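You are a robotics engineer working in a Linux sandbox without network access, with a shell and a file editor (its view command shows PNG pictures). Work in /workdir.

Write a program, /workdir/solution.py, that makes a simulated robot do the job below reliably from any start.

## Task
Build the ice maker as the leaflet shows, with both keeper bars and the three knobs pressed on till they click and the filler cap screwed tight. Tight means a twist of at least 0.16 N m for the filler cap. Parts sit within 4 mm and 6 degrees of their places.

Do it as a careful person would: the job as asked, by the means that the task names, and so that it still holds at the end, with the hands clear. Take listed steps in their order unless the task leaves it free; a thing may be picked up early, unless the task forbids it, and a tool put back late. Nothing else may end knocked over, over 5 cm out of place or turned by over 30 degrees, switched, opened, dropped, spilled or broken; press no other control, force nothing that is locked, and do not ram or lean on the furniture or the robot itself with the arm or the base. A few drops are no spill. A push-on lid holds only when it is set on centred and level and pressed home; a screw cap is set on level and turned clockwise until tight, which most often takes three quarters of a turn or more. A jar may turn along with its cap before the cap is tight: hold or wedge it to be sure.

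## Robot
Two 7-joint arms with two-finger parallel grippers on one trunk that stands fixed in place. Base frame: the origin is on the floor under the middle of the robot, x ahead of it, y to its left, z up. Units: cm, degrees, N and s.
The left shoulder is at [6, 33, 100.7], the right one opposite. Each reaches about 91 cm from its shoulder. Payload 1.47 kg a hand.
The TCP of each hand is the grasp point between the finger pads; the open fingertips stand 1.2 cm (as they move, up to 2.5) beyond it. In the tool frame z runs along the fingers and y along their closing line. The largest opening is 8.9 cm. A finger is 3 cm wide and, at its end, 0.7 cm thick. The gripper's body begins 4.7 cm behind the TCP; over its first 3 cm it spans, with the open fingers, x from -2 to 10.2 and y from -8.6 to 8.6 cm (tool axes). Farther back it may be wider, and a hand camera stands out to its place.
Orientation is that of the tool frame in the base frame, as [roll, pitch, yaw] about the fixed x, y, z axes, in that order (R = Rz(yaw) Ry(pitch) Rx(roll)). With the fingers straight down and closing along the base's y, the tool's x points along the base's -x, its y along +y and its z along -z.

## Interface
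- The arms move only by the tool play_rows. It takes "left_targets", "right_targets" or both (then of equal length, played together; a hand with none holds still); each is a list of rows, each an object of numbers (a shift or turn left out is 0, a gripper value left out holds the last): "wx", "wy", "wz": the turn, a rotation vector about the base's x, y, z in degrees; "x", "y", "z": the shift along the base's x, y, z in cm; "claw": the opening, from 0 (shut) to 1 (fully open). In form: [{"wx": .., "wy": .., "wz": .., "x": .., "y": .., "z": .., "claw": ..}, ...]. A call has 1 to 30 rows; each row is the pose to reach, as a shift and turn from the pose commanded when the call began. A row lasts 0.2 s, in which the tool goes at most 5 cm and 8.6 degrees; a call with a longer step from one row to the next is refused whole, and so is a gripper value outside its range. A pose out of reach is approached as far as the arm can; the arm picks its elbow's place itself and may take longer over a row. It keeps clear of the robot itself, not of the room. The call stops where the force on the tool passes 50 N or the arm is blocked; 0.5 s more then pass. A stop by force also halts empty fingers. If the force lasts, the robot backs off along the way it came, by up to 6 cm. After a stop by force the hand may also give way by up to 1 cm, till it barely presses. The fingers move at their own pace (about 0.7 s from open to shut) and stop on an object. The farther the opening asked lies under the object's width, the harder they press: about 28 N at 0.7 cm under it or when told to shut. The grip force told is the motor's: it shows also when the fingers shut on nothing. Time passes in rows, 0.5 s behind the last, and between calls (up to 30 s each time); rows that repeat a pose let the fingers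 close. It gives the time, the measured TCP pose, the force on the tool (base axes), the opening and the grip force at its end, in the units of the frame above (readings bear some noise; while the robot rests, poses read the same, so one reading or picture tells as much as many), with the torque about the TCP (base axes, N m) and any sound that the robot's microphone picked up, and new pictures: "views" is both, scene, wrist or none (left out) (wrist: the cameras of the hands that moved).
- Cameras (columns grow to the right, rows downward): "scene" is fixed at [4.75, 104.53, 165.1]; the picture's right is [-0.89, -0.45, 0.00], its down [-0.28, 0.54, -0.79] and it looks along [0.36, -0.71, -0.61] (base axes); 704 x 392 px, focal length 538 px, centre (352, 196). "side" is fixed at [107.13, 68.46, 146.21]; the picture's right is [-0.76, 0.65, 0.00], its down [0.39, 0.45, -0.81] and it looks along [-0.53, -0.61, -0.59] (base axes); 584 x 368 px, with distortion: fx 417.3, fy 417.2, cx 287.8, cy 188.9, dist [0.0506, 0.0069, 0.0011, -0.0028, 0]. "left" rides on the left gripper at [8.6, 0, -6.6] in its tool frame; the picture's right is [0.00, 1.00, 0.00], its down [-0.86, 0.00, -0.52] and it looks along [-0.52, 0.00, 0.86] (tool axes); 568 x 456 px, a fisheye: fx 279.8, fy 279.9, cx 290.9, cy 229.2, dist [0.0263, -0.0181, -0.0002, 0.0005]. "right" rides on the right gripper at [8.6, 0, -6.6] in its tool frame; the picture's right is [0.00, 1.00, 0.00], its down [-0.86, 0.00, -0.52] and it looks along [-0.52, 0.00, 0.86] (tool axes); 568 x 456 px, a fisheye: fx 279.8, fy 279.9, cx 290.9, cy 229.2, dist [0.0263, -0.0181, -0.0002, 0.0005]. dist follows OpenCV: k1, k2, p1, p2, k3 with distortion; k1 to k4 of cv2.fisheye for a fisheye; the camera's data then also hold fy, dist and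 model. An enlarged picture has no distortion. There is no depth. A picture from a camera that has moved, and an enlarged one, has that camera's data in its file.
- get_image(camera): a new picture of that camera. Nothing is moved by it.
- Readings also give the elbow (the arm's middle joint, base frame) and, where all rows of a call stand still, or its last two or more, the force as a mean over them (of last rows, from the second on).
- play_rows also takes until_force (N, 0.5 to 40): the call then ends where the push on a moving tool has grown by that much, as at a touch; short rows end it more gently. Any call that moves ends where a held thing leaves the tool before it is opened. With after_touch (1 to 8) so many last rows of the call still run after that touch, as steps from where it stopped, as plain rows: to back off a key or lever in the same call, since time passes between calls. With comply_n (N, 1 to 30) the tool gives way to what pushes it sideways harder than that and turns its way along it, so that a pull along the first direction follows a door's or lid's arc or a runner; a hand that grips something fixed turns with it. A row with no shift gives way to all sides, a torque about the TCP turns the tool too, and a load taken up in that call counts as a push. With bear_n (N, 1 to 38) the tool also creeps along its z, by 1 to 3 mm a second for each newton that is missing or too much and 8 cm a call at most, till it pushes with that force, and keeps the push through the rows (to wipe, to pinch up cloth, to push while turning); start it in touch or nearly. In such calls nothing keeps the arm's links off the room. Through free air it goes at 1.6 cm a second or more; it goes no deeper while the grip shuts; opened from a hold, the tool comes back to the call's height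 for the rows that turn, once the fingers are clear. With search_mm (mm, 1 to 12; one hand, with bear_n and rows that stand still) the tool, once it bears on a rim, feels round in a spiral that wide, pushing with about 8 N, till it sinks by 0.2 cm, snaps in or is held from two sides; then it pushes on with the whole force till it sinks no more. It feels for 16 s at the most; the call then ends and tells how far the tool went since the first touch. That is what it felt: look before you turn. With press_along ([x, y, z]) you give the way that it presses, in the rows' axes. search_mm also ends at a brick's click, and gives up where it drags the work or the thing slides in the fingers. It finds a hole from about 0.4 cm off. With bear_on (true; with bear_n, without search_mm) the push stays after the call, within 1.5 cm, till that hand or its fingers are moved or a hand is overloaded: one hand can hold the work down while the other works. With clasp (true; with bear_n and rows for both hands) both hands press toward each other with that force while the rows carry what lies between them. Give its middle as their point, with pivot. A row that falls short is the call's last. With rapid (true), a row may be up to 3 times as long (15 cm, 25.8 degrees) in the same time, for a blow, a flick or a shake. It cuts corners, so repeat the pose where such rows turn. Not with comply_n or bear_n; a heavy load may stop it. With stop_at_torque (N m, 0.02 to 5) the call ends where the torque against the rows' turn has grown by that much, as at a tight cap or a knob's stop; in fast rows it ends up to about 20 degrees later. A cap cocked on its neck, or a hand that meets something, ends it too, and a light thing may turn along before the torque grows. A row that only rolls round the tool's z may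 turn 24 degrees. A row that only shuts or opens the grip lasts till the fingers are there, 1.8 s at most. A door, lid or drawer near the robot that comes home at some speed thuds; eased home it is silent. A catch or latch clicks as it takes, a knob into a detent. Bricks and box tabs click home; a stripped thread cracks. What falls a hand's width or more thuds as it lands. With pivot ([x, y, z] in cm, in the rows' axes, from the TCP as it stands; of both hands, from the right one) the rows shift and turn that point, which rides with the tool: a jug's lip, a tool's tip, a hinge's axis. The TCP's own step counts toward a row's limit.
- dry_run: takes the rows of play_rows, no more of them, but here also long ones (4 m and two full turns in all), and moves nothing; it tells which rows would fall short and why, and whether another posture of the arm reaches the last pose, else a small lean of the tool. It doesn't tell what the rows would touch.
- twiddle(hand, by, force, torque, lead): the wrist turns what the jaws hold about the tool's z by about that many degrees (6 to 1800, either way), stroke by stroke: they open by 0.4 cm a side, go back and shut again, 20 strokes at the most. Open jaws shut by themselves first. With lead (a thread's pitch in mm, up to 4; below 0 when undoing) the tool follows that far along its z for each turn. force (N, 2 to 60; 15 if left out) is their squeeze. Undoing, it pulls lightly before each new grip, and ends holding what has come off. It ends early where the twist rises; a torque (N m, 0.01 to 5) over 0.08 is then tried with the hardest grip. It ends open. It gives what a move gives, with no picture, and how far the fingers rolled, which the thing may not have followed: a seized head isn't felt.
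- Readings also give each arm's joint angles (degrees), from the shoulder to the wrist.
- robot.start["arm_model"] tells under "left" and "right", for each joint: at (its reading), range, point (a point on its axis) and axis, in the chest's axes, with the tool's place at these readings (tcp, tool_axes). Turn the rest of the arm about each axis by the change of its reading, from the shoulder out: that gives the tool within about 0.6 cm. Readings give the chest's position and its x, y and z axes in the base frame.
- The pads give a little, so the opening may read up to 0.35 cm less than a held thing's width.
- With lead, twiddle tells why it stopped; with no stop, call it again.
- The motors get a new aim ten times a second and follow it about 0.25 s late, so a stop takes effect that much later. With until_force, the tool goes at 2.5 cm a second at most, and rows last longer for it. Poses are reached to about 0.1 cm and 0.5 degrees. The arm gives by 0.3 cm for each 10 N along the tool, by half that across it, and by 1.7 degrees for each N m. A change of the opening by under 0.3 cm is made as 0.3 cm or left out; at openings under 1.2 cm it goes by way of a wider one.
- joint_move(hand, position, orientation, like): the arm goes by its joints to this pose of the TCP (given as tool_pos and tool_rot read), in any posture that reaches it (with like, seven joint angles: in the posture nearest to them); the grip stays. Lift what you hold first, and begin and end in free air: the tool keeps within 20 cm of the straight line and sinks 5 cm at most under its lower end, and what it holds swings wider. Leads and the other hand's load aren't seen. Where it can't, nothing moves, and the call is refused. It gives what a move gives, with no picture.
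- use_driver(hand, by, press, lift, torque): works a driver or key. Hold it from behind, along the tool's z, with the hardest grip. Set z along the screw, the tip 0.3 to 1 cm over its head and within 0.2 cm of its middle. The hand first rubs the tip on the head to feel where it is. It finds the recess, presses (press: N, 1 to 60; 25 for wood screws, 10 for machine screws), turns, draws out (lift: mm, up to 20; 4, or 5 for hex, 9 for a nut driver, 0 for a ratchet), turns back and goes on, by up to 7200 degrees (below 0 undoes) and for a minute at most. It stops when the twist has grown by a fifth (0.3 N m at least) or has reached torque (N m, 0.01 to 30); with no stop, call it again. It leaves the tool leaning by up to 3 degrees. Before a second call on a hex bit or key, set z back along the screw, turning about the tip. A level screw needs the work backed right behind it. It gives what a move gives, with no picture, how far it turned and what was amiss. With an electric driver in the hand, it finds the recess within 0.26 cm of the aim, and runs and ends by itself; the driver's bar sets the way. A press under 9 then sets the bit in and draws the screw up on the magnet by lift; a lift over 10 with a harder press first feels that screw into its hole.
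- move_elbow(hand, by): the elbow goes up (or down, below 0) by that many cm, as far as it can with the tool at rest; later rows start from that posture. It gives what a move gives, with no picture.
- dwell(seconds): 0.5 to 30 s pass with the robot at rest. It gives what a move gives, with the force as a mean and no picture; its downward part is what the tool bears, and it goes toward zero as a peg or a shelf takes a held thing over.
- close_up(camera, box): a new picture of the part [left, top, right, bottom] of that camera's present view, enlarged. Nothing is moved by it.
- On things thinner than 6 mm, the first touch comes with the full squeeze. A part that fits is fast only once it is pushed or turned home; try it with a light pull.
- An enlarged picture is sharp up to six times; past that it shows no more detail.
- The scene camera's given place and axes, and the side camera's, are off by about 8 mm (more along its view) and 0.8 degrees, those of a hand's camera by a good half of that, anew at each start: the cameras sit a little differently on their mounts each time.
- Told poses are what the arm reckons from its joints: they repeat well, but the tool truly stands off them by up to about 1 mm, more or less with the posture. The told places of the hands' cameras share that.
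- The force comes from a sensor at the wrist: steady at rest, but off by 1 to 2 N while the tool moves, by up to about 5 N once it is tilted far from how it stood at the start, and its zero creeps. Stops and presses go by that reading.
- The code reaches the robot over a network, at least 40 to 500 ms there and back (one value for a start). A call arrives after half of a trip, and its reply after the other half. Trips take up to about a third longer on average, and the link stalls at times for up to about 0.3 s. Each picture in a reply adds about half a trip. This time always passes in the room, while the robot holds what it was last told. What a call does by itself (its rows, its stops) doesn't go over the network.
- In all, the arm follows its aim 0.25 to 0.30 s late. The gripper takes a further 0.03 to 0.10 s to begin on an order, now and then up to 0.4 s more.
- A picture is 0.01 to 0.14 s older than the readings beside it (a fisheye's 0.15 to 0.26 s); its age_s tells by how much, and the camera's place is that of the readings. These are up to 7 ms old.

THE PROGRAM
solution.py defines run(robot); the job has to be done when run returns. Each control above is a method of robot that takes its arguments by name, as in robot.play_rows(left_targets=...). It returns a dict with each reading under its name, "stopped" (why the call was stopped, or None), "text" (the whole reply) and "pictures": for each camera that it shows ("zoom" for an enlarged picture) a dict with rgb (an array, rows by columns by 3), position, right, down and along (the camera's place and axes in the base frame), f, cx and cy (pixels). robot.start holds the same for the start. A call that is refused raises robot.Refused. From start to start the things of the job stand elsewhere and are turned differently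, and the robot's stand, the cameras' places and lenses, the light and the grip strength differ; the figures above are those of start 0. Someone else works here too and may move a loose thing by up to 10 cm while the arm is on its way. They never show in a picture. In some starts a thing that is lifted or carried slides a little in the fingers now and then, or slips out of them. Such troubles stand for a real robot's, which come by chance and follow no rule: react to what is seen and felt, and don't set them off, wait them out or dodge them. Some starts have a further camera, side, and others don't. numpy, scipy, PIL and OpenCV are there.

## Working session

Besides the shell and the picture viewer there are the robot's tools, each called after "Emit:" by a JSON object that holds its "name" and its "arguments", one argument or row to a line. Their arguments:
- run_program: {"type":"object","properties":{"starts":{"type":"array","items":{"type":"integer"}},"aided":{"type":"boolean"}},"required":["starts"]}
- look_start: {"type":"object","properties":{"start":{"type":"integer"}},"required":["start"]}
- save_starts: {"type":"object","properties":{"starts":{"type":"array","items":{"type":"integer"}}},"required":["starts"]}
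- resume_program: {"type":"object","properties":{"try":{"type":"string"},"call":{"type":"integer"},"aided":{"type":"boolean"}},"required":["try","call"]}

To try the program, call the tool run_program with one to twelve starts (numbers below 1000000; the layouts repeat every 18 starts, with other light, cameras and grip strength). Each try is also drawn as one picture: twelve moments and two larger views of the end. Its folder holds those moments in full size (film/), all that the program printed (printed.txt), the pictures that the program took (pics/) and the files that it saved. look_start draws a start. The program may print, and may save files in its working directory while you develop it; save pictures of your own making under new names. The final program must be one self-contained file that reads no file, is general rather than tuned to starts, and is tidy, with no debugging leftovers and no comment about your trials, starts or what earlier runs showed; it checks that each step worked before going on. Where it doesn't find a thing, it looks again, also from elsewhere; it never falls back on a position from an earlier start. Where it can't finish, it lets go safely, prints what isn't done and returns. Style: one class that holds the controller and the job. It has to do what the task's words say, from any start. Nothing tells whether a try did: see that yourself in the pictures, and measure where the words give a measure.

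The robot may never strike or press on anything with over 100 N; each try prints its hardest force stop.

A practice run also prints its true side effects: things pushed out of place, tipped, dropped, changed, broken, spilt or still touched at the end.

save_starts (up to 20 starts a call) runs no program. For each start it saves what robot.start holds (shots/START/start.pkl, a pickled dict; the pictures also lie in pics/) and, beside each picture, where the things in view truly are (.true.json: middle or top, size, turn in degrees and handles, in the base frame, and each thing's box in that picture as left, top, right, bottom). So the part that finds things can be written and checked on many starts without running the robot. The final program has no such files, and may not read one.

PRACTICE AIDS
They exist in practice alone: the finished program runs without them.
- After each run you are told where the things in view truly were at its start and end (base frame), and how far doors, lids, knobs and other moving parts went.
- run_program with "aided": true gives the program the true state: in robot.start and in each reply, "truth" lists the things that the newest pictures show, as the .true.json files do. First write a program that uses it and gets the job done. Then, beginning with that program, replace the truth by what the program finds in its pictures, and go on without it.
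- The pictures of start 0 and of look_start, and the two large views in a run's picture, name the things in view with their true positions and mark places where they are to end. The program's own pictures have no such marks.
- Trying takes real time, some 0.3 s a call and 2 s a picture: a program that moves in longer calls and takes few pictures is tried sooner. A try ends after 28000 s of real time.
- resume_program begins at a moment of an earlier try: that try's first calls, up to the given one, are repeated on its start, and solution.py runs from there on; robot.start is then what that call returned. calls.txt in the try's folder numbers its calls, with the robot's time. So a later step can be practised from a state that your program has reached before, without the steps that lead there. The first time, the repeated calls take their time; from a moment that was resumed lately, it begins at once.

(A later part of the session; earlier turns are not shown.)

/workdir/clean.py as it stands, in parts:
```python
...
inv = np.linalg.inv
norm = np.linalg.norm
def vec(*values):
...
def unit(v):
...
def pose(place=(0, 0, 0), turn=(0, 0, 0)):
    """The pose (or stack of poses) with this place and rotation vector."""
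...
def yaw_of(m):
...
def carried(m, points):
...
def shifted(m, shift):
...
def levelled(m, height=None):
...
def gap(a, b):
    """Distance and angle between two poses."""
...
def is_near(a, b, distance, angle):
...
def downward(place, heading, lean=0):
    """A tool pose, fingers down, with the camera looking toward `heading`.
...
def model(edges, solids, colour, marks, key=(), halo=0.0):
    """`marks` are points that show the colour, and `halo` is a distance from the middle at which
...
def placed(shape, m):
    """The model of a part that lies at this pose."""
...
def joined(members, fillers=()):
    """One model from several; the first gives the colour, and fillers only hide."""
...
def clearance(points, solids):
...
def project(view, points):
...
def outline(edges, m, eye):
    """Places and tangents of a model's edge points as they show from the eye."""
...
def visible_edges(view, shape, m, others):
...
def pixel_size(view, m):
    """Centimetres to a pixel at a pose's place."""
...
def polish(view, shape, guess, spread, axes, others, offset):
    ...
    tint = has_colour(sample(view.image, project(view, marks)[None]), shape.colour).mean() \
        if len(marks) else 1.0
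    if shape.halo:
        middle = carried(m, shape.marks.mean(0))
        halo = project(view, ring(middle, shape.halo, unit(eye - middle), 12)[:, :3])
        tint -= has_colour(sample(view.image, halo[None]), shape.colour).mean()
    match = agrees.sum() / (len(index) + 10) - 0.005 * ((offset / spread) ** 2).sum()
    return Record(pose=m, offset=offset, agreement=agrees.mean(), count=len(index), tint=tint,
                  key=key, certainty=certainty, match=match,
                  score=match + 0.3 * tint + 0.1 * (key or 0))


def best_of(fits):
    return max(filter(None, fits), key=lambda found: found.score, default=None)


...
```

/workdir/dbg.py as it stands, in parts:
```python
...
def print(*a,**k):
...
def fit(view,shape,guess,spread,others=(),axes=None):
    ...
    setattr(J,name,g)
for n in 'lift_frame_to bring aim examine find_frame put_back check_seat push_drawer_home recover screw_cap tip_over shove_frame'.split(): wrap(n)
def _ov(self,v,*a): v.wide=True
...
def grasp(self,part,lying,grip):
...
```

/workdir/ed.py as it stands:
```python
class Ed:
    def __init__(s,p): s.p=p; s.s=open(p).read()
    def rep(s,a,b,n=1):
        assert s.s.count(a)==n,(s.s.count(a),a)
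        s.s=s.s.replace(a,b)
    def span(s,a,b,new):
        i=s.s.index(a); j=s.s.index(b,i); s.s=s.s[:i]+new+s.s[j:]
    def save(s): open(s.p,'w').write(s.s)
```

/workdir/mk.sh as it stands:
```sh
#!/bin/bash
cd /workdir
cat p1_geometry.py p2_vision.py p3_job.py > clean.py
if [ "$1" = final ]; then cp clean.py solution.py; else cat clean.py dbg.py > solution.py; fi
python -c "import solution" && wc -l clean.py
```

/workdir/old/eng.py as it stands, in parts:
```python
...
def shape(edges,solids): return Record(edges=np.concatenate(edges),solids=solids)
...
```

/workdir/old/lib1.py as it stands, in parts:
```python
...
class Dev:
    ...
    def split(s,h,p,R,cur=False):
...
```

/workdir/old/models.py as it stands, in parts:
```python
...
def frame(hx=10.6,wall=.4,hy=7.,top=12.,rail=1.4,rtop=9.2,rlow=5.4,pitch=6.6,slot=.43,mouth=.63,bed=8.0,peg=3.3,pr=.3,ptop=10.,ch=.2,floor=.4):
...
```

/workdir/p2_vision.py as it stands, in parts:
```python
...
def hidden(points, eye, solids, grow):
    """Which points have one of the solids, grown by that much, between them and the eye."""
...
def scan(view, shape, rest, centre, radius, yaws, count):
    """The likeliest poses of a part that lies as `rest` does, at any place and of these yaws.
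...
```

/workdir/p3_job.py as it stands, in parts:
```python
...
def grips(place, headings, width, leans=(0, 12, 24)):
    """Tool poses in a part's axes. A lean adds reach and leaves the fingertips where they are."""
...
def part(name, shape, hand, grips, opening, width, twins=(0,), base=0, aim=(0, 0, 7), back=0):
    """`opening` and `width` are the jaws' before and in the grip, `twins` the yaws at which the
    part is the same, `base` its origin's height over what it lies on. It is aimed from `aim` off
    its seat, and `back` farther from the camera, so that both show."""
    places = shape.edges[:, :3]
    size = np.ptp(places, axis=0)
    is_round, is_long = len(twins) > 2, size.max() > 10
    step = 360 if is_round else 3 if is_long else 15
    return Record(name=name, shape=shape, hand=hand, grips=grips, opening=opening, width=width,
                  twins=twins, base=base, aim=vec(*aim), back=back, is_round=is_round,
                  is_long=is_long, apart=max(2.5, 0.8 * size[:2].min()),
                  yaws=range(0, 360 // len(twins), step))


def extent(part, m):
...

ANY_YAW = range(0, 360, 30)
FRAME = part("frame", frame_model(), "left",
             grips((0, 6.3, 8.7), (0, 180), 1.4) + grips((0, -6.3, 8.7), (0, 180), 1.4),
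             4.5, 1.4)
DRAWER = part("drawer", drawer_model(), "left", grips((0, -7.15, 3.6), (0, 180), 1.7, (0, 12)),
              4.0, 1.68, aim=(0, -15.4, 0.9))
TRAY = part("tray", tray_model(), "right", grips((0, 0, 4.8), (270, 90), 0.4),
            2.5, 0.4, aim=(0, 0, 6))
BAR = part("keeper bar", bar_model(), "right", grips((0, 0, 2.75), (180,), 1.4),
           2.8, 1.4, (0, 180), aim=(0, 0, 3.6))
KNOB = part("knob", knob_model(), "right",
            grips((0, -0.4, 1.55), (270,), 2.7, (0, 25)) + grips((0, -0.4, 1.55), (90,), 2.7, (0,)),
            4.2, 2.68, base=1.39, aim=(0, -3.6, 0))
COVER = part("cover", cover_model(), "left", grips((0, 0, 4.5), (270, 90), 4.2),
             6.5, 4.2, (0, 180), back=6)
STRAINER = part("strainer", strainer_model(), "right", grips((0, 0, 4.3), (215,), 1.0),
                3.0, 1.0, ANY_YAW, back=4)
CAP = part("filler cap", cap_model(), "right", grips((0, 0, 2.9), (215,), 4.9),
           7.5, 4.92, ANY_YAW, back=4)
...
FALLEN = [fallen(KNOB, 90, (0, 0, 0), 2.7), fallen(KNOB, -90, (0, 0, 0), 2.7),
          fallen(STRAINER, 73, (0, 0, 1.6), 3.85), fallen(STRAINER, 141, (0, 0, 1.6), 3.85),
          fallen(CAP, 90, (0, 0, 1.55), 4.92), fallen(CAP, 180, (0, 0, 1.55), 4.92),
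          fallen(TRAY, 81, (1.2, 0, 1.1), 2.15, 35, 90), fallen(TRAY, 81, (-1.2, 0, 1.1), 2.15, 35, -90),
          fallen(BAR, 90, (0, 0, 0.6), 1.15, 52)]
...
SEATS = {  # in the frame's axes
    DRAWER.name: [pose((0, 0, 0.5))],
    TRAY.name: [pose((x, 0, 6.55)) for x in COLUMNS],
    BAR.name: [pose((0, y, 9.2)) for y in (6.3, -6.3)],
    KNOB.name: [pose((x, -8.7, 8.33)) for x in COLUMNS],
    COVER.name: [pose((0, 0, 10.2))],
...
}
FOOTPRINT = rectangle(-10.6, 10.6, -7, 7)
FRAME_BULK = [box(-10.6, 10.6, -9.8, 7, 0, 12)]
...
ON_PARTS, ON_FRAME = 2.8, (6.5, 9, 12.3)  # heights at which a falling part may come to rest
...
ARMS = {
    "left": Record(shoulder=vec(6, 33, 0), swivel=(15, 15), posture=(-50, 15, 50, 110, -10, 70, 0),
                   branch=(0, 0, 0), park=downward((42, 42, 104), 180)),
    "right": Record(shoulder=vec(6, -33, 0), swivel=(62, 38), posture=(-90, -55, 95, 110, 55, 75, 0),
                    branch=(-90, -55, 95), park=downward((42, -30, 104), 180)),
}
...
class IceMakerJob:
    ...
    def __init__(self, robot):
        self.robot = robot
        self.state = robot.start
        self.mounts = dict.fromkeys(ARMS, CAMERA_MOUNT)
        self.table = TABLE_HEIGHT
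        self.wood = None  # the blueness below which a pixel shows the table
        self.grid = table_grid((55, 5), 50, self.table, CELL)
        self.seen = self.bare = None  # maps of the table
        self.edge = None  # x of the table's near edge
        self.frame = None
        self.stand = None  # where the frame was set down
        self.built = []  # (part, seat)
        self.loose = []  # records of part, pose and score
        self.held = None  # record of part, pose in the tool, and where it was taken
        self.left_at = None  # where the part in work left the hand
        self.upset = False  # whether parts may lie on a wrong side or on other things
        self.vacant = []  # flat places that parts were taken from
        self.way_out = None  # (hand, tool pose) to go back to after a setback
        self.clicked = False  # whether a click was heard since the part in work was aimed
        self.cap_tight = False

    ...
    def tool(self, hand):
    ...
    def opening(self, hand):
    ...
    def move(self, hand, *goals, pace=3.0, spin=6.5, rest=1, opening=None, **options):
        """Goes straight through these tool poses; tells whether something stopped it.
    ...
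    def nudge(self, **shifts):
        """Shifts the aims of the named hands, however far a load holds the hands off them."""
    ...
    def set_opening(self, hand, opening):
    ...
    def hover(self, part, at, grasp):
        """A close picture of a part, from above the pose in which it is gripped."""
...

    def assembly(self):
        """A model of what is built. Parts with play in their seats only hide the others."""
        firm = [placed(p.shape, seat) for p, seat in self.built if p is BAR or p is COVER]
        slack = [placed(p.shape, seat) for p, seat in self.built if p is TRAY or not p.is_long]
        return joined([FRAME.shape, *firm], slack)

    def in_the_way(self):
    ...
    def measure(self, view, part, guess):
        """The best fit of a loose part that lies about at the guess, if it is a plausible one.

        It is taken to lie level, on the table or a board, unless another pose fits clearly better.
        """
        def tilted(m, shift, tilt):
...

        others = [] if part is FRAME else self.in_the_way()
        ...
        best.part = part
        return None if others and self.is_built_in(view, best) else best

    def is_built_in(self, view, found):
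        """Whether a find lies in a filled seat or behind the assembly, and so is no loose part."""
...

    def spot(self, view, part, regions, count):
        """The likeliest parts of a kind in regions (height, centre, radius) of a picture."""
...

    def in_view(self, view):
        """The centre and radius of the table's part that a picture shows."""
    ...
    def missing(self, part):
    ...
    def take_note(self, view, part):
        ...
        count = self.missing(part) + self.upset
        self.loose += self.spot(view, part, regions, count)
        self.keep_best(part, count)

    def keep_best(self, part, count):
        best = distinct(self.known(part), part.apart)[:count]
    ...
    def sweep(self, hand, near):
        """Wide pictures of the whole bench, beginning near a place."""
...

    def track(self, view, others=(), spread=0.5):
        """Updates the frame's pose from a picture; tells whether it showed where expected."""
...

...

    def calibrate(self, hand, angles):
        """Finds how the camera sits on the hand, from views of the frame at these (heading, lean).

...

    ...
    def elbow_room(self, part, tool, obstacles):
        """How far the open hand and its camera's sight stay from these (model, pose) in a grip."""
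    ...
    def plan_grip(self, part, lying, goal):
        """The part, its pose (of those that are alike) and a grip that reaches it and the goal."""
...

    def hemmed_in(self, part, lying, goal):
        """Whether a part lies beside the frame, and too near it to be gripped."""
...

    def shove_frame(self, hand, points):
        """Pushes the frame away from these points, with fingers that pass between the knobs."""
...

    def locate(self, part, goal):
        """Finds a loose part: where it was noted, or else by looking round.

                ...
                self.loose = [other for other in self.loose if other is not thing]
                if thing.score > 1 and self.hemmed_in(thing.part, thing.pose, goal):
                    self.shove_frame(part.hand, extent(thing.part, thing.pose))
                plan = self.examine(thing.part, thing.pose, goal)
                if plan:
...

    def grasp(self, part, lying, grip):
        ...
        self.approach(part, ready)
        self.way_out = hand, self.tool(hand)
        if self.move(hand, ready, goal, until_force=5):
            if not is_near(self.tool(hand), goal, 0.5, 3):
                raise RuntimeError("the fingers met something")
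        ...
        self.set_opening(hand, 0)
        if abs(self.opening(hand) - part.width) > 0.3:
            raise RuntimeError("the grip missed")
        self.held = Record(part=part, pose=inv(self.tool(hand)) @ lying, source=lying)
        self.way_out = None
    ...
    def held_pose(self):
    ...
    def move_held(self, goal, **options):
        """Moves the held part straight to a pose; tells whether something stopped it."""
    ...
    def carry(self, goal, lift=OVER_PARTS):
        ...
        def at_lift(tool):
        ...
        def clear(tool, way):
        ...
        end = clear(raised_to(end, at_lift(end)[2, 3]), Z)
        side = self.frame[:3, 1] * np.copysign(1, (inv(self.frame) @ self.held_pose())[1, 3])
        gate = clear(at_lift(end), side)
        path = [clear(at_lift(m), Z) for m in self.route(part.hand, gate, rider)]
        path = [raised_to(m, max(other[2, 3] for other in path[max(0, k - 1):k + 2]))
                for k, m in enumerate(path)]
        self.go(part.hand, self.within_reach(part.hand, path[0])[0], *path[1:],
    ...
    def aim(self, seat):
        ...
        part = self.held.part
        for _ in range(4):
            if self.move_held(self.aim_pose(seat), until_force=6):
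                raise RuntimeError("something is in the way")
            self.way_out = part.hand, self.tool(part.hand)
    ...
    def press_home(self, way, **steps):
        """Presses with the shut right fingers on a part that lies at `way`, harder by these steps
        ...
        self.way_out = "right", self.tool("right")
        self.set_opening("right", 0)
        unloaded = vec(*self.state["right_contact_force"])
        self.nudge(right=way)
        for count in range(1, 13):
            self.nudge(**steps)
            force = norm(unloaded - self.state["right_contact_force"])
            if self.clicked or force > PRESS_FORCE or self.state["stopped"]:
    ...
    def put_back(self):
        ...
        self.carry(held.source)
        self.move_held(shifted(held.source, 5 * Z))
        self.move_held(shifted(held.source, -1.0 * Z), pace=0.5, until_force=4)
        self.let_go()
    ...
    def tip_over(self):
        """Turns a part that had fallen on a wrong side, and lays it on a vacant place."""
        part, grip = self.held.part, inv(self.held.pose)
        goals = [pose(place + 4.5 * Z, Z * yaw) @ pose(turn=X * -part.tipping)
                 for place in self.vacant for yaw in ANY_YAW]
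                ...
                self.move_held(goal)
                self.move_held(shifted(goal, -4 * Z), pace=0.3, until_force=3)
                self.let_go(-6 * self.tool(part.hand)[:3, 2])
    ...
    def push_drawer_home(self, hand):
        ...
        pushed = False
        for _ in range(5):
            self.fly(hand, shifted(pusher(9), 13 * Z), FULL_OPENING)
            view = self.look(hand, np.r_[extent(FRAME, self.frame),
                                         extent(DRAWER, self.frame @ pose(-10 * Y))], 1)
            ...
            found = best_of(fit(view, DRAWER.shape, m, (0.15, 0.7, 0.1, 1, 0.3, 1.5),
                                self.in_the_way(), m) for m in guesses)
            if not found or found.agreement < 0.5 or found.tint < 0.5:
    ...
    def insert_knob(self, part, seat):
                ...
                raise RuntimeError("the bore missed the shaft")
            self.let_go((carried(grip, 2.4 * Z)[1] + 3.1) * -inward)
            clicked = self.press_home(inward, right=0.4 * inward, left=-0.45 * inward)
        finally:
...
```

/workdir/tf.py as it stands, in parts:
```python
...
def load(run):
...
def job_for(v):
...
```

```bash
cd /workdir && cp p1_geometry.py old/p1_023.py && cp p2_vision.py old/p2_023.py && cp p3_job.py old/p3_023.py && cat > /tmp/e1.py <<'EOF'
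from ed import Ed
e=Ed('p3_job.py')
e.rep('''        firm = [placed(p.shape, seat) for p, seat in self.built if p is BAR or p is COVER]
        slack = [placed(p.shape, seat) for p, seat in self.built if p is TRAY or not p.is_long]
        return joined([FRAME.shape, *firm], slack)
''','''        members = [(p is BAR or p is COVER or whole, placed(p.shape, seat))
                   for p, seat in self.built]
        return joined([FRAME.shape] + [shape for firm, shape in members if firm],
                      [shape for firm, shape in members if not firm])
''')
e.rep('''    def assembly(self):
        """A model of what is built. Parts with play in their seats only hide the others."""''','''    def assembly(self, whole=False):
        """A model of what is built. Unless `whole`, parts with play only hide the others."""''')
e.rep('''                                self.in_the_way(), m) for m in guesses)''','''                                [(FRAME.shape, self.frame)], m) for m in guesses)''')
e.save()
e=Ed('p2_vision.py')
e.rep('''                  key=key, certainty=certainty, match=match,''','''                  key=key, certainty=certainty, match=match, matched=index[agrees],''')
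e.rep('''def best_of(fits):''','''def shared(view, shape, found, other, at):
    """How many of the picture's edges that a fit has matched also belong to another model."""
    def in_picture(edges, m):
        places, tangents = outline(edges, m, view.camera[:3, 3])
        pixels = project(view, places)
        return pixels @ (1, 1j), unit(project(view, places + 0.01 * tangents) - pixels) @ (1, 1j)

    index = visible_edges(view, other, at, ())
    if not len(index):
        return 0
    own, own_way = in_picture(shape.edges[found.matched], found.pose)
    its, its_way = in_picture(other.edges[index], at)
    apart = (own[:, None] - its) / its_way * pixel_size(view, found.pose)
    parallel = abs((own_way[:, None] / its_way).imag) < 0.35
    return (parallel & (abs(apart.real) < 0.25) & (abs(apart.imag) < 0.15)).any(1).sum()


def best_of(fits):''')
e.save()
EOF
PYTHONPATH=/workdir python /tmp/e1.py && ./mk.sh && cat > gh.py <<'EOF'
# gh.py out RUN... : candidates in wide views with upset on
import sys,pickle,time
from tf import *
import clean
N={id(p):p.name+n for p,n in zip(FALLEN,'Up Down 73 141 Side Over SideA SideB Side'.split())}
out=[]
for run in sys.argv[2:]:
    V=load(run);seen=set()
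    for n,v in V.items():
        if not v['wide'] or not v['built'] or not v['truth'] or v['frame'] is None: continue
        t=[t for t in v['truth'] if t['name'].endswith('frame')]
        if not t or t[0]['tilt']>2 or norm(vec(*t[0]['centre'][:2])-v['frame'][:2,3])>1.5: continue
        key=(len(v['built']),tuple(np.round(v['tool'][:2,3]/4)))
        if key in seen: continue
        seen.add(key)
        j,view=job_for(v);j.track(view)
        kinds=[p for p in (TRAY,BAR,KNOB,COVER,STRAINER,CAP) if j.missing(p)][:2]
        for part in kinds:
            j.loose=[];j.keep_best=lambda *a:None
            regions=[(0.6,*j.in_view(view)),(ON_PARTS,*j.in_view(view))]+([(h,j.frame[:2,3],13) for h in ON_FRAME] if part is not KNOB else [])
            for f in j.spot(view,part,regions,5):
                mid=carried(f.pose,(f.part.shape.edges[:,:3].max(0)+f.part.shape.edges[:,:3].min(0))/2)
                ts=[(norm(vec(*t['centre'])[:2]-mid[:2]),t) for t in v['truth'] if t['name'].endswith(part.name.split()[-1])]
                d,tt=min(ts,key=lambda a:a[0]) if ts else (99,None)
                sh=shared(view,f.part.shape,f,j.assembly(True),j.frame)
                pts=carried(inv(j.frame),extent(f.part,f.pose));dep=np.max([-(pts@s[:,:3].T-s[:,3]).max(1) for s in j.assembly().solids],axis=0)
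                r=dict(run=run,n=n,way=N.get(id(f.part),f.part.name),rel=np.round(carried(inv(j.frame),mid),1).tolist(),d=round(d,1),dz=tt and round(mid[2]-tt['centre'][2],1),tilt=tt and tt['tilt'],score=round(float(f.score),2),a=round(f.agreement,2),cnt=f.count,tint=round(float(f.tint),2),sh=round(sh/(f.count+10),2),dep=round(dep.max(),2),ins=round((dep>.15).mean(),2))
                out.append(r)
        pickle.dump(out,open(sys.argv[1],'wb'))
print(len(out))
EOF
(OMP_NUM_THREADS=1 timeout 560 python gh.py /tmp/g1.pkl 022_start70 023_start90 023_start96 & OMP_NUM_THREADS=1 timeout 560 python gh.py /tmp/g2.pkl 023_start93 023_start88 021_start55 021_start56 ; wait)
```

```text
1784 clean.py
```

```bash
cd /workdir && cat > gs.py <<'EOF'
import pickle,sys
R=sum([pickle.load(open(f,'rb')) for f in sys.argv[1:]],[])
print(len(R))
def show(r): print(r['run'][-2:],r['n'],r['way'],r['rel'],'d',r['d'],'dz',r['dz'],'tilt',r['tilt'],'s',r['score'],'a',r['a'],r['cnt'],'sh',r['sh'],'dep',r['dep'],'ins',r['ins'])
true=[r for r in R if r['d']<1.5];gh=[r for r in R if r['d']>=1.5]
print('TRUE near frame');[show(r) for r in true if r['sh']>.05 or r['dep']>0]
print('GHOST',len(gh));[show(r) for r in sorted(gh,key=lambda r:-r['score'])[:70]]
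import numpy as np
print('true scores',np.percentile([r['score'] for r in true],[0,5,25,50,100]))
EOF
python gs.py /tmp/g1.pkl /tmp/g2.pkl
```

```text
48
TRUE near frame
93 24 tray [6.6, -1.1, 8.2] d 0.1 dz -0.1 tilt 90 s 1.26 a 0.88 391 sh 0.15 dep -0.08 ins 0.0
GHOST 32
70 24 keeper barSide [0.3, -6.7, 0.5] d 20.4 dz -0.9 tilt 0 s 1.17 a 0.86 190 sh 0.33 dep 0.25 ins 0.09
70 26 keeper barSide [3.3, -9.7, 9.9] d 17.4 dz 8.5 tilt 0 s 1.14 a 0.81 235 sh 0.0 dep -1.28 ins 0.0
70 24 keeper barSide [24.1, -24.0, 1.5] d 19.2 dz 0.1 tilt 0 s 1.13 a 0.81 352 sh 0.0 dep -13.4 ins 0.0
70 26 keeper barSide [1.5, -5.4, 12.4] d 21.6 dz 11.0 tilt 0 s 1.13 a 0.77 235 sh 0.63 dep 0.08 ins 0.0
70 26 keeper barSide [-1.7, 5.3, 12.5] d 32.4 dz 11.1 tilt 0 s 1.13 a 0.81 264 sh 0.65 dep 0.09 ins 0.0
93 24 keeper barSide [1.2, 5.3, 12.9] d 33.7 dz 11.5 tilt 0 s 1.13 a 0.85 228 sh 0.72 dep -0.15 ins 0.0
93 23 keeper barSide [1.6, -5.2, 12.8] d 23.2 dz 11.4 tilt 0 s 1.12 a 0.77 238 sh 0.65 dep -0.19 ins 0.0
93 23 keeper barSide [0.6, 5.3, 12.9] d 33.7 dz 11.5 tilt 0 s 1.11 a 0.82 259 sh 0.71 dep -0.15 ins 0.0
70 24 keeper barSide [24.6, -30.5, 0.3] d 19.7 dz -1.1 tilt 0 s 1.09 a 0.78 356 sh 0.0 dep -14.33 ins 0.0
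70 26 keeper barSide [-19.6, 2.7, 3.9] d 36.2 dz 2.5 tilt 0 s 1.09 a 1.0 43 sh 0.0 dep -8.4 ins 0.0
93 20 keeper barSide [24.3, -27.1, -0.3] d 19.7 dz -1.7 tilt 0 s 1.08 a 0.75 356 sh 0.0 dep -13.32 ins 0.0
70 26 keeper barSide [-9.4, 1.4, 3.1] d 30.3 dz 1.7 tilt 0 s 1.06 a 0.86 181 sh 0.46 dep 0.12 ins 0.0
93 20 keeper bar [0.1, -11.7, 12.4] d 16.8 dz 11.0 tilt 0 s 1.03 a 0.81 177 sh 0.74 dep -3.94 ins 0.0
93 24 keeper barSide [13.5, 17.2, -1.2] d 46.4 dz -2.6 tilt 0 s 1.03 a 0.85 253 sh 0.0 dep -9.48 ins 0.0
93 20 keeper barSide [0.4, -7.3, 1.1] d 21.2 dz -0.3 tilt 0 s 1.02 a 0.72 211 sh 0.28 dep 0.41 ins 0.05
93 23 keeper bar [10.2, 1.7, 14.0] d 30.6 dz 12.6 tilt 0 s 1.02 a 0.84 77 sh 0.59 dep -1.17 ins 0.0
93 23 keeper barSide [4.4, 12.3, 9.4] d 40.7 dz 8.0 tilt 0 s 1.01 a 0.75 195 sh 0.0 dep -4.21 ins 0.0
70 27 keeper bar [5.2, -20.4, 1.5] d 6.6 dz 0.1 tilt 0 s 0.99 a 0.71 273 sh 0.0 dep -2.42 ins 0.0
93 23 keeper barSide [10.4, -1.9, 13.5] d 27.1 dz 12.1 tilt 0 s 0.98 a 0.81 75 sh 0.61 dep -0.74 ins 0.0
93 24 keeper bar [-3.4, 6.2, 9.1] d 34.8 dz 7.7 tilt 0 s 0.97 a 0.66 213 sh 0.43 dep 0.19 ins 0.01
93 24 keeper barSide [0.2, -4.4, 14.8] d 24.0 dz 13.4 tilt 0 s 0.96 a 0.77 185 sh 0.67 dep -1.75 ins 0.0
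93 23 traySideA [9.9, 1.4, 5.1] d 4.2 dz -3.2 tilt 90 s 0.95 a 0.68 256 sh 0.02 dep 0.14 ins 0.0
93 24 keeper barSide [2.4, -13.2, 4.0] d 15.3 dz 2.6 tilt 0 s 0.95 a 0.63 217 sh 0.0 dep -4.36 ins 0.0
70 27 keeper barSide [24.2, -24.2, 0.7] d 19.2 dz -0.7 tilt 0 s 0.94 a 0.59 269 sh 0.0 dep -12.93 ins 0.0
70 27 keeper barSide [10.9, -1.4, 7.7] d 26.2 dz 6.3 tilt 0 s 0.93 a 0.77 88 sh 0.31 dep 0.31 ins 0.02
93 20 traySideA [-4.6, -10.4, 10.4] d 22.7 dz 7.9 tilt 90 s 0.93 a 0.73 109 sh 0.38 dep -1.39 ins 0.0
93 23 traySideB [10.1, -1.6, 4.6] d 3.5 dz -3.7 tilt 90 s 0.89 a 0.55 244 sh 0.04 dep 0.19 ins 0.01
70 27 traySideB [16.6, -33.9, 2.7] d 2.0 dz 0.2 tilt 90 s 0.88 a 0.57 135 sh 0.0 dep -22.88 ins 0.0
93 24 traySideB [8.4, 3.8, 11.3] d 5.4 dz 3.0 tilt 90 s 0.83 a 0.58 228 sh 0.24 dep 0.53 ins 0.02
70 24 traySideA [-4.2, -11.4, 12.8] d 22.0 dz 10.3 tilt 90 s 0.82 a 0.68 139 sh 0.21 dep -2.09 ins 0.0
70 27 traySideA [13.6, -33.2, 5.2] d 4.1 dz 2.7 tilt 90 s 0.81 a 0.59 97 sh 0.0 dep -22.95 ins 0.0
70 27 traySideB [13.0, -23.0, 3.9] d 5.3 dz 1.4 tilt 90 s 0.75 a 0.56 232 sh 0.0 dep -7.96 ins 0.0
true scores [1.08   1.1325 1.26   1.315  1.37  ]
```

```bash
cd /workdir && sed -i 's/        kinds=\[p for p in (TRAY,BAR,KNOB,COVER,STRAINER,CAP) if j.missing(p)\]\[:2\]/        kinds=[p for p in (TRAY,BAR,KNOB,COVER,STRAINER,CAP) if j.missing(p)][:1];kinds=[p for p in kinds if p is not BAR and p is not TRAY]/' gh.py && sed -i 's/        j,view=job_for(v);j.track(view)/        j,view=job_for(v)/; s/            j.loose=\[\];j.keep_best/            j.track(view);j.loose=[];j.keep_best/' gh.py && (OMP_NUM_THREADS=1 timeout 500 python gh.py /tmp/g3.pkl 022_start70 023_start90 023_start96 & OMP_NUM_THREADS=1 timeout 500 python gh.py /tmp/g4.pkl 023_start93 023_start88 021_start55 021_start56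 ; wait); python gs.py /tmp/g3.pkl /tmp/g4.pkl
```

```text
26
67
TRUE near frame
70 56 knob [-6.2, -8.0, 2.2] d 0.6 dz 1.1 tilt 180 s 0.98 a 0.83 46 sh 0.16 dep -0.72 ins 0.0
96 113 knob [-1.3, -8.0, 4.3] d 1.4 dz -4.1 tilt 90 s 0.96 a 0.78 54 sh 0.23 dep 0.45 ins 0.04
96 114 knob [1.2, -8.3, 4.5] d 1.3 dz -3.9 tilt 90 s 0.93 a 0.77 64 sh 0.08 dep 0.5 ins 0.05
56 113 knob [9.1, -8.7, 1.4] d 0.1 dz -0.0 tilt 90 s 1.11 a 0.81 93 sh 0.06 dep -0.34 ins 0.0
GHOST 24
88 70 knob [-1.2, -7.3, 4.2] d 4.8 dz 2.8 tilt 90 s 1.16 a 1.0 38 sh 0.48 dep 0.32 ins 0.04
96 35 knob [1.2, -7.2, 4.3] d 6.6 dz 3.2 tilt 0 s 1.13 a 0.93 57 sh 0.7 dep 0.38 ins 0.07
56 101 knob [10.1, -10.0, 4.9] d 1.5 dz 3.5 tilt 90 s 1.12 a 0.85 86 sh 0.12 dep -1.51 ins 0.0
56 108 knob [13.9, -34.6, 2.2] d 22.5 dz -0.0 tilt 87 s 1.06 a 0.87 85 sh 0.0 dep -24.24 ins 0.0
56 109 knob [13.3, -34.7, 4.2] d 21.7 dz 2.0 tilt 87 s 1.05 a 0.84 70 sh 0.0 dep -24.11 ins 0.0
56 106 knob [13.6, -34.1, 1.4] d 22.0 dz -0.8 tilt 87 s 0.99 a 0.8 84 sh 0.0 dep -23.76 ins 0.0
70 87 knob [1.4, -7.6, 4.3] d 1.8 dz -4.1 tilt 90 s 0.98 a 0.92 52 sh 0.48 dep 0.33 ins 0.04
56 106 knob [13.4, -36.9, 3.9] d 24.5 dz 1.7 tilt 87 s 0.98 a 0.88 84 sh 0.0 dep -26.6 ins 0.0
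96 53 knob [-1.1, -7.5, 4.2] d 1.6 dz -4.2 tilt 90 s 0.95 a 0.92 36 sh 0.2 dep 0.35 ins 0.04
96 118 knob [-0.6, -59.0, 2.1] d 50.3 dz -6.2 tilt 90 s 0.95 a 0.81 21 sh 0.0 dep -47.77 ins 0.0
56 60 knobUp [-4.7, -26.2, 4.1] d 1.7 dz 1.9 tilt 90 s 0.95 a 0.88 42 sh 0.0 dep -15.6 ins 0.0
88 75 knobUp [1.2, -7.5, 4.0] d 5.4 dz -4.4 tilt 90 s 0.91 a 0.75 36 sh 0.09 dep 0.63 ins 0.07
96 44 knob [-3.9, -42.4, 4.6] d 12.2 dz 2.5 tilt 90 s 0.86 a 1.0 21 sh 0.0 dep -31.67 ins 0.0
88 64 knobUp [1.1, -7.6, 4.2] d 6.4 dz 2.8 tilt 90 s 0.85 a 0.66 44 sh 0.04 dep 0.41 ins 0.1
56 52 knob [-9.1, -40.3, 3.8] d 12.3 dz 1.6 tilt 90 s 0.85 a 0.69 61 sh 0.0 dep -29.42 ins 0.0
96 118 knob [-3.0, -44.2, 4.3] d 35.4 dz 3.2 tilt 0 s 0.84 a 0.68 85 sh 0.0 dep -32.85 ins 0.0
70 61 knobDown [-5.2, -35.3, 3.7] d 26.7 dz 2.6 tilt 180 s 0.83 a 0.77 61 sh 0.0 dep -24.15 ins 0.0
56 86 knobDown [2.1, 2.2, 3.7] d 12.7 dz 2.3 tilt 90 s 0.83 a 0.83 46 sh 0.11 dep -1.43 ins 0.0
56 108 knobUp [13.4, -37.0, 3.0] d 24.6 dz 0.8 tilt 87 s 0.75 a 0.63 65 sh 0.0 dep -26.41 ins 0.0
96 113 knob [-5.5, -41.2, 4.3] d 32.2 dz 3.2 tilt 0 s 0.72 a 0.62 84 sh 0.0 dep -29.78 ins 0.0
56 80 knobDown [2.2, 1.1, 1.9] d 11.7 dz 0.5 tilt 90 s 0.72 a 0.73 26 sh 0.0 dep -0.25 ins 0.0
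96 103 knob [-4.2, -44.4, 4.9] d 35.6 dz 3.9 tilt 0 s 0.71 a 0.56 84 sh 0.0 dep -33.21 ins 0.0
56 52 knob [-8.6, -43.2, 2.1] d 15.0 dz -0.1 tilt 90 s 0.71 a 0.57 54 sh 0.0 dep -32.65 ins 0.0
96 117 knob [-5.1, -45.3, 4.8] d 36.3 dz 3.8 tilt 0 s 0.7 a 0.55 85 sh 0.0 dep -33.77 ins 0.0
true scores [0.78  0.962 1.08  1.13  1.24 ]
```

```bash
cd /workdir && cp old/p2_023.py p2_vision.py && cat > /tmp/e2.py <<'EOF'
from ed import Ed
e=Ed('p3_job.py')
# parts
e.rep('''                  is_long=is_long, apart=max(2.5, 0.8 * size[:2].min()),
                  yaws=range(0, 360 // len(twins), step))''','''                  is_long=is_long, apart=max(2.5, 0.8 * size[:2].min()), widest=width + 0.3,
                  yaws=range(0, 360 // len(twins), step))''')
e.rep('''ANY_YAW = range(0, 360, 30)
''','''def hemmed_in(way):
    """A small part that lies too near the frame for its usual grips. A leaning hand takes it from
    any side, whichever way it lies, to lay it down elsewhere."""
    places = way.shape.edges[:, :3]
    foot = (places.min(0) + places.max(0)) / 2 * (1, 1, 0) - way.base * Z
    holds = [downward(foot + height * Z, heading, lean) @ pose(-2.1 * Z)
             for lean, height in ((-25, 1.3), (35, 1.5), (55, 1.75)) for heading in range(0, 360, 15)]
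    way = part(way.name, way.shape, way.hand, holds, np.ptp(places, axis=0).max() + 2.4, 1.0,
               base=way.base)
    way.tipping, way.widest = 0, way.opening - 0.5
    return way


ANY_YAW = range(0, 360, 30)
''')
e.rep('''FOOTPRINT = rectangle''','''HANDLE = placed(DRAWER.shape, SEATS[DRAWER.name][0]).solids
FOOTPRINT = rectangle''')
e.rep('''        self.vacant = []  # flat''','''        self.missed = []  # poses at which a grip for the part in work has failed
        self.vacant = []  # flat''')
# ghosts
e.span('''        return None if others and self.is_built_in(view, best) else best''','''    def spot(self''','''        return None if others and self.is_illusion(view, best) else best

    def is_illusion(self, view, found):
        """Whether a find is a piece of the assembly, or lies where the fingers found nothing."""
        name, back = found.part.name, inv(self.frame)
        seats = [self.frame @ seat for kind, seat in self.built if kind.name == name]
        marks = carried(back @ found.pose, found.part.shape.marks)
        behind = hidden(marks, carried(back, view.camera[:3, 3]), self.assembly().solids, 0.05)
        return (behind.mean() > 0.6 or any(gap(found.pose, seat)[0] < 2.5 for seat in seats)
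                or (name == KNOB.name and clearance(marks, HANDLE) < 0.3)
                or sum(gap(found.pose, m)[0] < 1 for m in self.missed) > 1)

''')
e.rep('''        self.loose += self.spot(view, part, regions, count)
''','''        self.loose += self.spot(view, part, regions, count)
        if self.left_at is not None:
            self.loose += filter(None, [self.measure(view, part, self.left_at)])
''')
# frame
e.span('''    def track(self''','''    def calibrate(self''','''    def fit_frame(self, view, guess, spread, others=()):
        return fit(view, self.assembly(), guess, (spread, spread, 0.04, 0.1, 0.1, 4 * spread), others)

    def track(self, view, others=(), spread=0.5):
        """Updates the frame's pose from a picture; tells whether it showed where expected."""
        found = self.fit_frame(view, self.frame, spread, others)
        if not found or found.agreement < 0.65 or found.count < 60:
            return False
        self.frame = levelled(found.pose, self.table)
        return True

    def find_frame(self, hand):
        """Looks for the frame, with all that is in it, round its last place."""
        for view in self.sweep(hand, self.frame[:3, 3]):
            guesses = scan(view, self.assembly(whole=True), pose(Z * self.table), self.frame[:2, 3],
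                           25, yaw_of(self.frame) + np.arange(-87, 90, 3), 6)
            fits = filter(None, (self.fit_frame(view, m, 0.5) for m in [self.frame, *guesses]))
            found = best_of(found for found in fits if found.count > 300)
            if found and found.agreement > (0.55 if is_near(found.pose, self.frame, 1, 4) else 0.8):
                self.frame = levelled(found.pose, self.table)
                return
        raise RuntimeError("the frame is not to be seen")

''')
# fishing
e.span('''    def hemmed_in(self, part''','''    def locate(self''','''    def plan_pick(self, part, lying, goal):
        """A plan for a grip, or else for drawing the part away from the frame first."""
        def has_room(way, tool):
            return self.elbow_room(way, tool, self.in_the_way()) > 0.2

        plan = self.plan_grip(part, lying, goal)
        if part.is_long or lying[2, 3] > self.table + 4 or plan and has_room(part, plan[1] @ plan[2]):
            return plan
        way, lying = hemmed_in(part), levelled(lying)
        way.grips = [grip for grip in way.grips if has_room(way, lying @ grip)]
        return self.plan_grip(way, lying, goal) or plan

    def examine(self, part, guess, goal):
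        """Measures a loose part from close by. Returns the plan for gripping it, or None."""
        plan = self.plan_pick(part, guess, goal)
        for _ in range(3):
            if not plan:
                break
            way, lying, grip = plan
            view = self.hover(way, lying, lying @ grip)
            fits = [self.measure(view, part, lying)]
            if self.upset and not part.is_long:
                region = lying[2, 3] - part.base - self.table, lying[:2, 3], 6
                fits += self.spot(view, part, [region], 1)
            found = best_of(fits)
            if not found or found.score < 0.9 or (found.key is not None and found.key < 0.4):
                return None
            part = found.part
            plan = self.plan_pick(part, found.pose, goal)
            if plan and is_near(lying @ grip, plan[1] @ plan[2], 2.5, 35):
                break
        return plan

''')
e.rep('''                if thing.score > 1 and self.hemmed_in(thing.part, thing.pose, goal):
                    self.shove_frame(part.hand, extent(thing.part, thing.pose))
''','')
e.rep('''        self.way_out = hand, self.tool(hand)
        if self.move(hand, ready, goal, until_force=5):''','''        self.way_out = hand, self.tool(hand)
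        self.missed.append(lying)
        if self.move(hand, ready, goal, until_force=5):''')
e.rep('''        if abs(self.opening(hand) - part.width) > 0.3:
            raise RuntimeError("the grip missed")
''','''        if not part.width - 0.3 < self.opening(hand) < part.widest:
            raise RuntimeError("the grip missed")
        self.missed.pop()
''')
e.rep('''            self.left_at = None

    def build''','''            self.left_at, self.missed = None, []

    def build''')
# carry
e.rep('''        side = self.frame[:3, 1] * np.copysign(1, (inv(self.frame) @ self.held_pose())[1, 3])
        gate = clear(at_lift(end), side)
''','''        side = self.frame[:3, 1]
        side = side * np.copysign(1, side @ (ARMS[part.hand].shoulder - self.frame[:3, 3]))
        is_beside = side @ (self.held_pose() - self.frame)[:3, 3] > 7
        gate = clear(at_lift(end), side) if is_beside else end
''')
# press
e.rep('''        self.set_opening("right", 0)
        unloaded = vec(*self.state["right_contact_force"])
        self.nudge(right=way)
''','''        self.set_opening("right", 0)
        if self.opening("right") > 0.5:
            raise RuntimeError("the fingers caught it again")
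        unloaded = vec(*self.state["right_contact_force"])
        self.move("right", shifted(self.tool("right"), way), pace=0.25, until_force=6)
''')
e.rep('''[1] + 3.1) * -inward)
            clicked = self.press_home(inward,''','''[1] + 4.1) * -inward)
            clicked = self.press_home(2 * inward,''')
e.rep('''        self.move_held(shifted(held.source, 5 * Z))
''','')
e.rep('''        """Turns a part that had fallen on a wrong side, and lays it on a vacant place."""
        part, grip = self.held.part, inv(self.held.pose)
''','''        """Lays a part that had fallen on a vacant place, and turns it if it lay on a wrong side."""
        part, grip = self.held.part, inv(self.held.pose)
        self.move_held(shifted(self.held_pose(), -5 * self.tool(part.hand)[:3, 2]), until_force=8)
''')
e.rep('''self.move_held(shifted(goal, -4 * Z), pace=0.3, until_force=3)''','''self.move_held(shifted(goal, -4.6 * Z), pace=0.3, until_force=3)''')
e.rep('''        for _ in range(4):
            if not self.held:
                self.grasp(''','''        for _ in range(5):
            if not self.held:
                self.grasp(''')
e.save()
e=Ed('dbg.py')
e.rep(' tip_over shove_frame',' tip_over')
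e.save()
EOF
PYTHONPATH=/workdir python /tmp/e2.py && ./mk.sh && cat > tf2.py <<'EOF'
from tf import *
import re
for run in sys.argv[1:]:
    V=load(run);log=open(glob.glob(f'runs/{run}*')[0]+'/log.txt').read()
    ns=[int(m.group(1)) for m in re.finditer(r'> find_frame.*?#(\d+)',log,re.S)]
    for n in ns[::2][:14]:
        v=V[n];t=[t for t in v['truth'] if t['name'].endswith('frame')]
        if not t: continue
        t=t[0];j,view=job_for(v);j.sweep=lambda *a:[view];last=j.frame;t0=time.time()
        try: j.find_frame('right');r='ok'
        except RuntimeError: r='NOTSEEN'
        print(run,n,len(j.built),r,'moved %.1f'%norm(vec(*t['centre'][:2])-last[:2,3]),'err %.2f %.1f'%(norm(vec(*t['centre'][:2])-j.frame[:2,3]),t['yaw']-yaw_of(j.frame)),'tilt',t['tilt'],'%.1fs'%(time.time()-t0),flush=True)
EOF
(OMP_NUM_THREADS=1 timeout 500 python tf2.py 023_start88 023_start90 022_start70 & OMP_NUM_THREADS=1 timeout 500 python tf2.py 023_start93 023_start96; wait) | sort -k1,1 -k2,2n
```

```text
1775 clean.py
022_start70 26 1 ok moved 0.1 err 0.03 0.2 tilt 0 1.7s
022_start70 54 8 ok moved 0.0 err 0.04 0.6 tilt 0 3.0s
022_start70 93 8 ok moved 0.3 err 0.06 0.4 tilt 0 3.2s
022_start70 114 8 ok moved 1.3 err 0.02 0.2 tilt 0 3.1s
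023_start88 27 1 ok moved 0.0 err 0.04 -0.0 tilt 0 2.0s
023_start88 40 3 ok moved 0.0 err 0.06 0.0 tilt 0 2.2s
023_start88 50 5 ok moved 10.6 err 0.09 -0.4 tilt 0 2.0s
023_start88 63 6 ok moved 0.1 err 0.08 -0.5 tilt 0 3.0s
023_start88 71 7 ok moved 1.2 err 0.06 -0.2 tilt 0 3.1s
023_start88 76 7 ok moved 13.0 err 0.07 -0.2 tilt 0 2.6s
023_start88 87 7 NOTSEEN moved 4.6 err 4.61 -5.9 tilt 90 1.8s
023_start88 104 8 NOTSEEN moved 1.9 err 1.88 -6.3 tilt 90 2.0s
023_start88 121 8 NOTSEEN moved 16.6 err 16.62 6.0 tilt 90 2.5s
023_start88 135 8 NOTSEEN moved 16.6 err 16.62 6.0 tilt 90 2.0s
023_start88 152 8 NOTSEEN moved 16.6 err 16.62 6.0 tilt 90 2.3s
023_start88 166 8 NOTSEEN moved 16.6 err 16.62 6.0 tilt 90 2.4s
023_start88 183 8 NOTSEEN moved 16.6 err 16.62 6.0 tilt 90 2.0s
023_start88 197 8 NOTSEEN moved 16.6 err 16.62 6.0 tilt 90 2.1s
023_start90 21 1 ok moved 0.1 err 0.07 -0.3 tilt 0 1.7s
023_start90 35 3 ok moved 0.1 err 0.12 -0.4 tilt 0 2.4s
023_start90 47 5 ok moved 0.1 err 0.13 -0.1 tilt 0 2.3s
023_start90 53 5 ok moved 0.1 err 0.14 -0.2 tilt 0 2.5s
023_start90 63 6 ok moved 0.1 err 0.12 -0.1 tilt 0 3.0s
023_start90 85 10 NOTSEEN moved 0.1 err 0.07 0.1 tilt 0 2.5s
023_start93 23 1 ok moved 0.1 err 0.09 0.2 tilt 0 2.2s
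023_start96 34 6 ok moved 0.0 err 0.07 -0.2 tilt 0 2.9s
023_start96 39 6 ok moved 0.2 err 0.10 -0.2 tilt 0 3.4s
023_start96 52 8 ok moved 0.1 err 0.10 0.0 tilt 0 3.1s
023_start96 59 8 ok moved 0.0 err 0.01 0.4 tilt 0 3.7s
023_start96 69 8 ok moved 0.0 err 0.03 0.3 tilt 0 3.0s
023_start96 79 8 ok moved 0.3 err 0.11 0.2 tilt 0 2.8s
023_start96 91 8 ok moved 0.2 err 0.05 0.5 tilt 0 2.7s
023_start96 107 8 ok moved 0.1 err 0.12 0.1 tilt 0 2.9s
023_start96 132 8 ok moved 0.1 err 0.09 0.1 tilt 0 2.5s
023_start96 151 8 ok moved 0.1 err 0.11 0.0 tilt 0 2.4s
023_start96 182 8 ok moved 0.1 err 0.11 -0.0 tilt 0 3.4s
023_start96 204 8 ok moved 0.1 err 0.10 -0.2 tilt 0 2.8s
023_start96 234 8 ok moved 0.1 err 0.09 0.3 tilt 0 3.9s
```

```bash
cd /workdir && python - <<'EOF'
from tf import *
import re
V=load('023_start90')
for n,v in V.items():
    if len(v['built'])>=10:
        j,view=job_for(v);f=j.fit_frame(view,j.frame,.5);print(n,len(v['built']),v['wide'],v['held'] and v['held'][0],f and (round(f.agreement,2),f.count))
EOF
```

```text
83 10 False None None
84 10 False filler cap (np.float64(0.82), 212)
85 10 True None (np.float64(0.95), 246)
86 10 True None (np.float64(0.91), 245)
87 10 False None (np.float64(0.6), 40)
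88 10 False filler cap (np.float64(0.85), 211)
89 10 False None (np.float64(0.52), 54)
90 11 False None (np.float64(1.0), 17)
```

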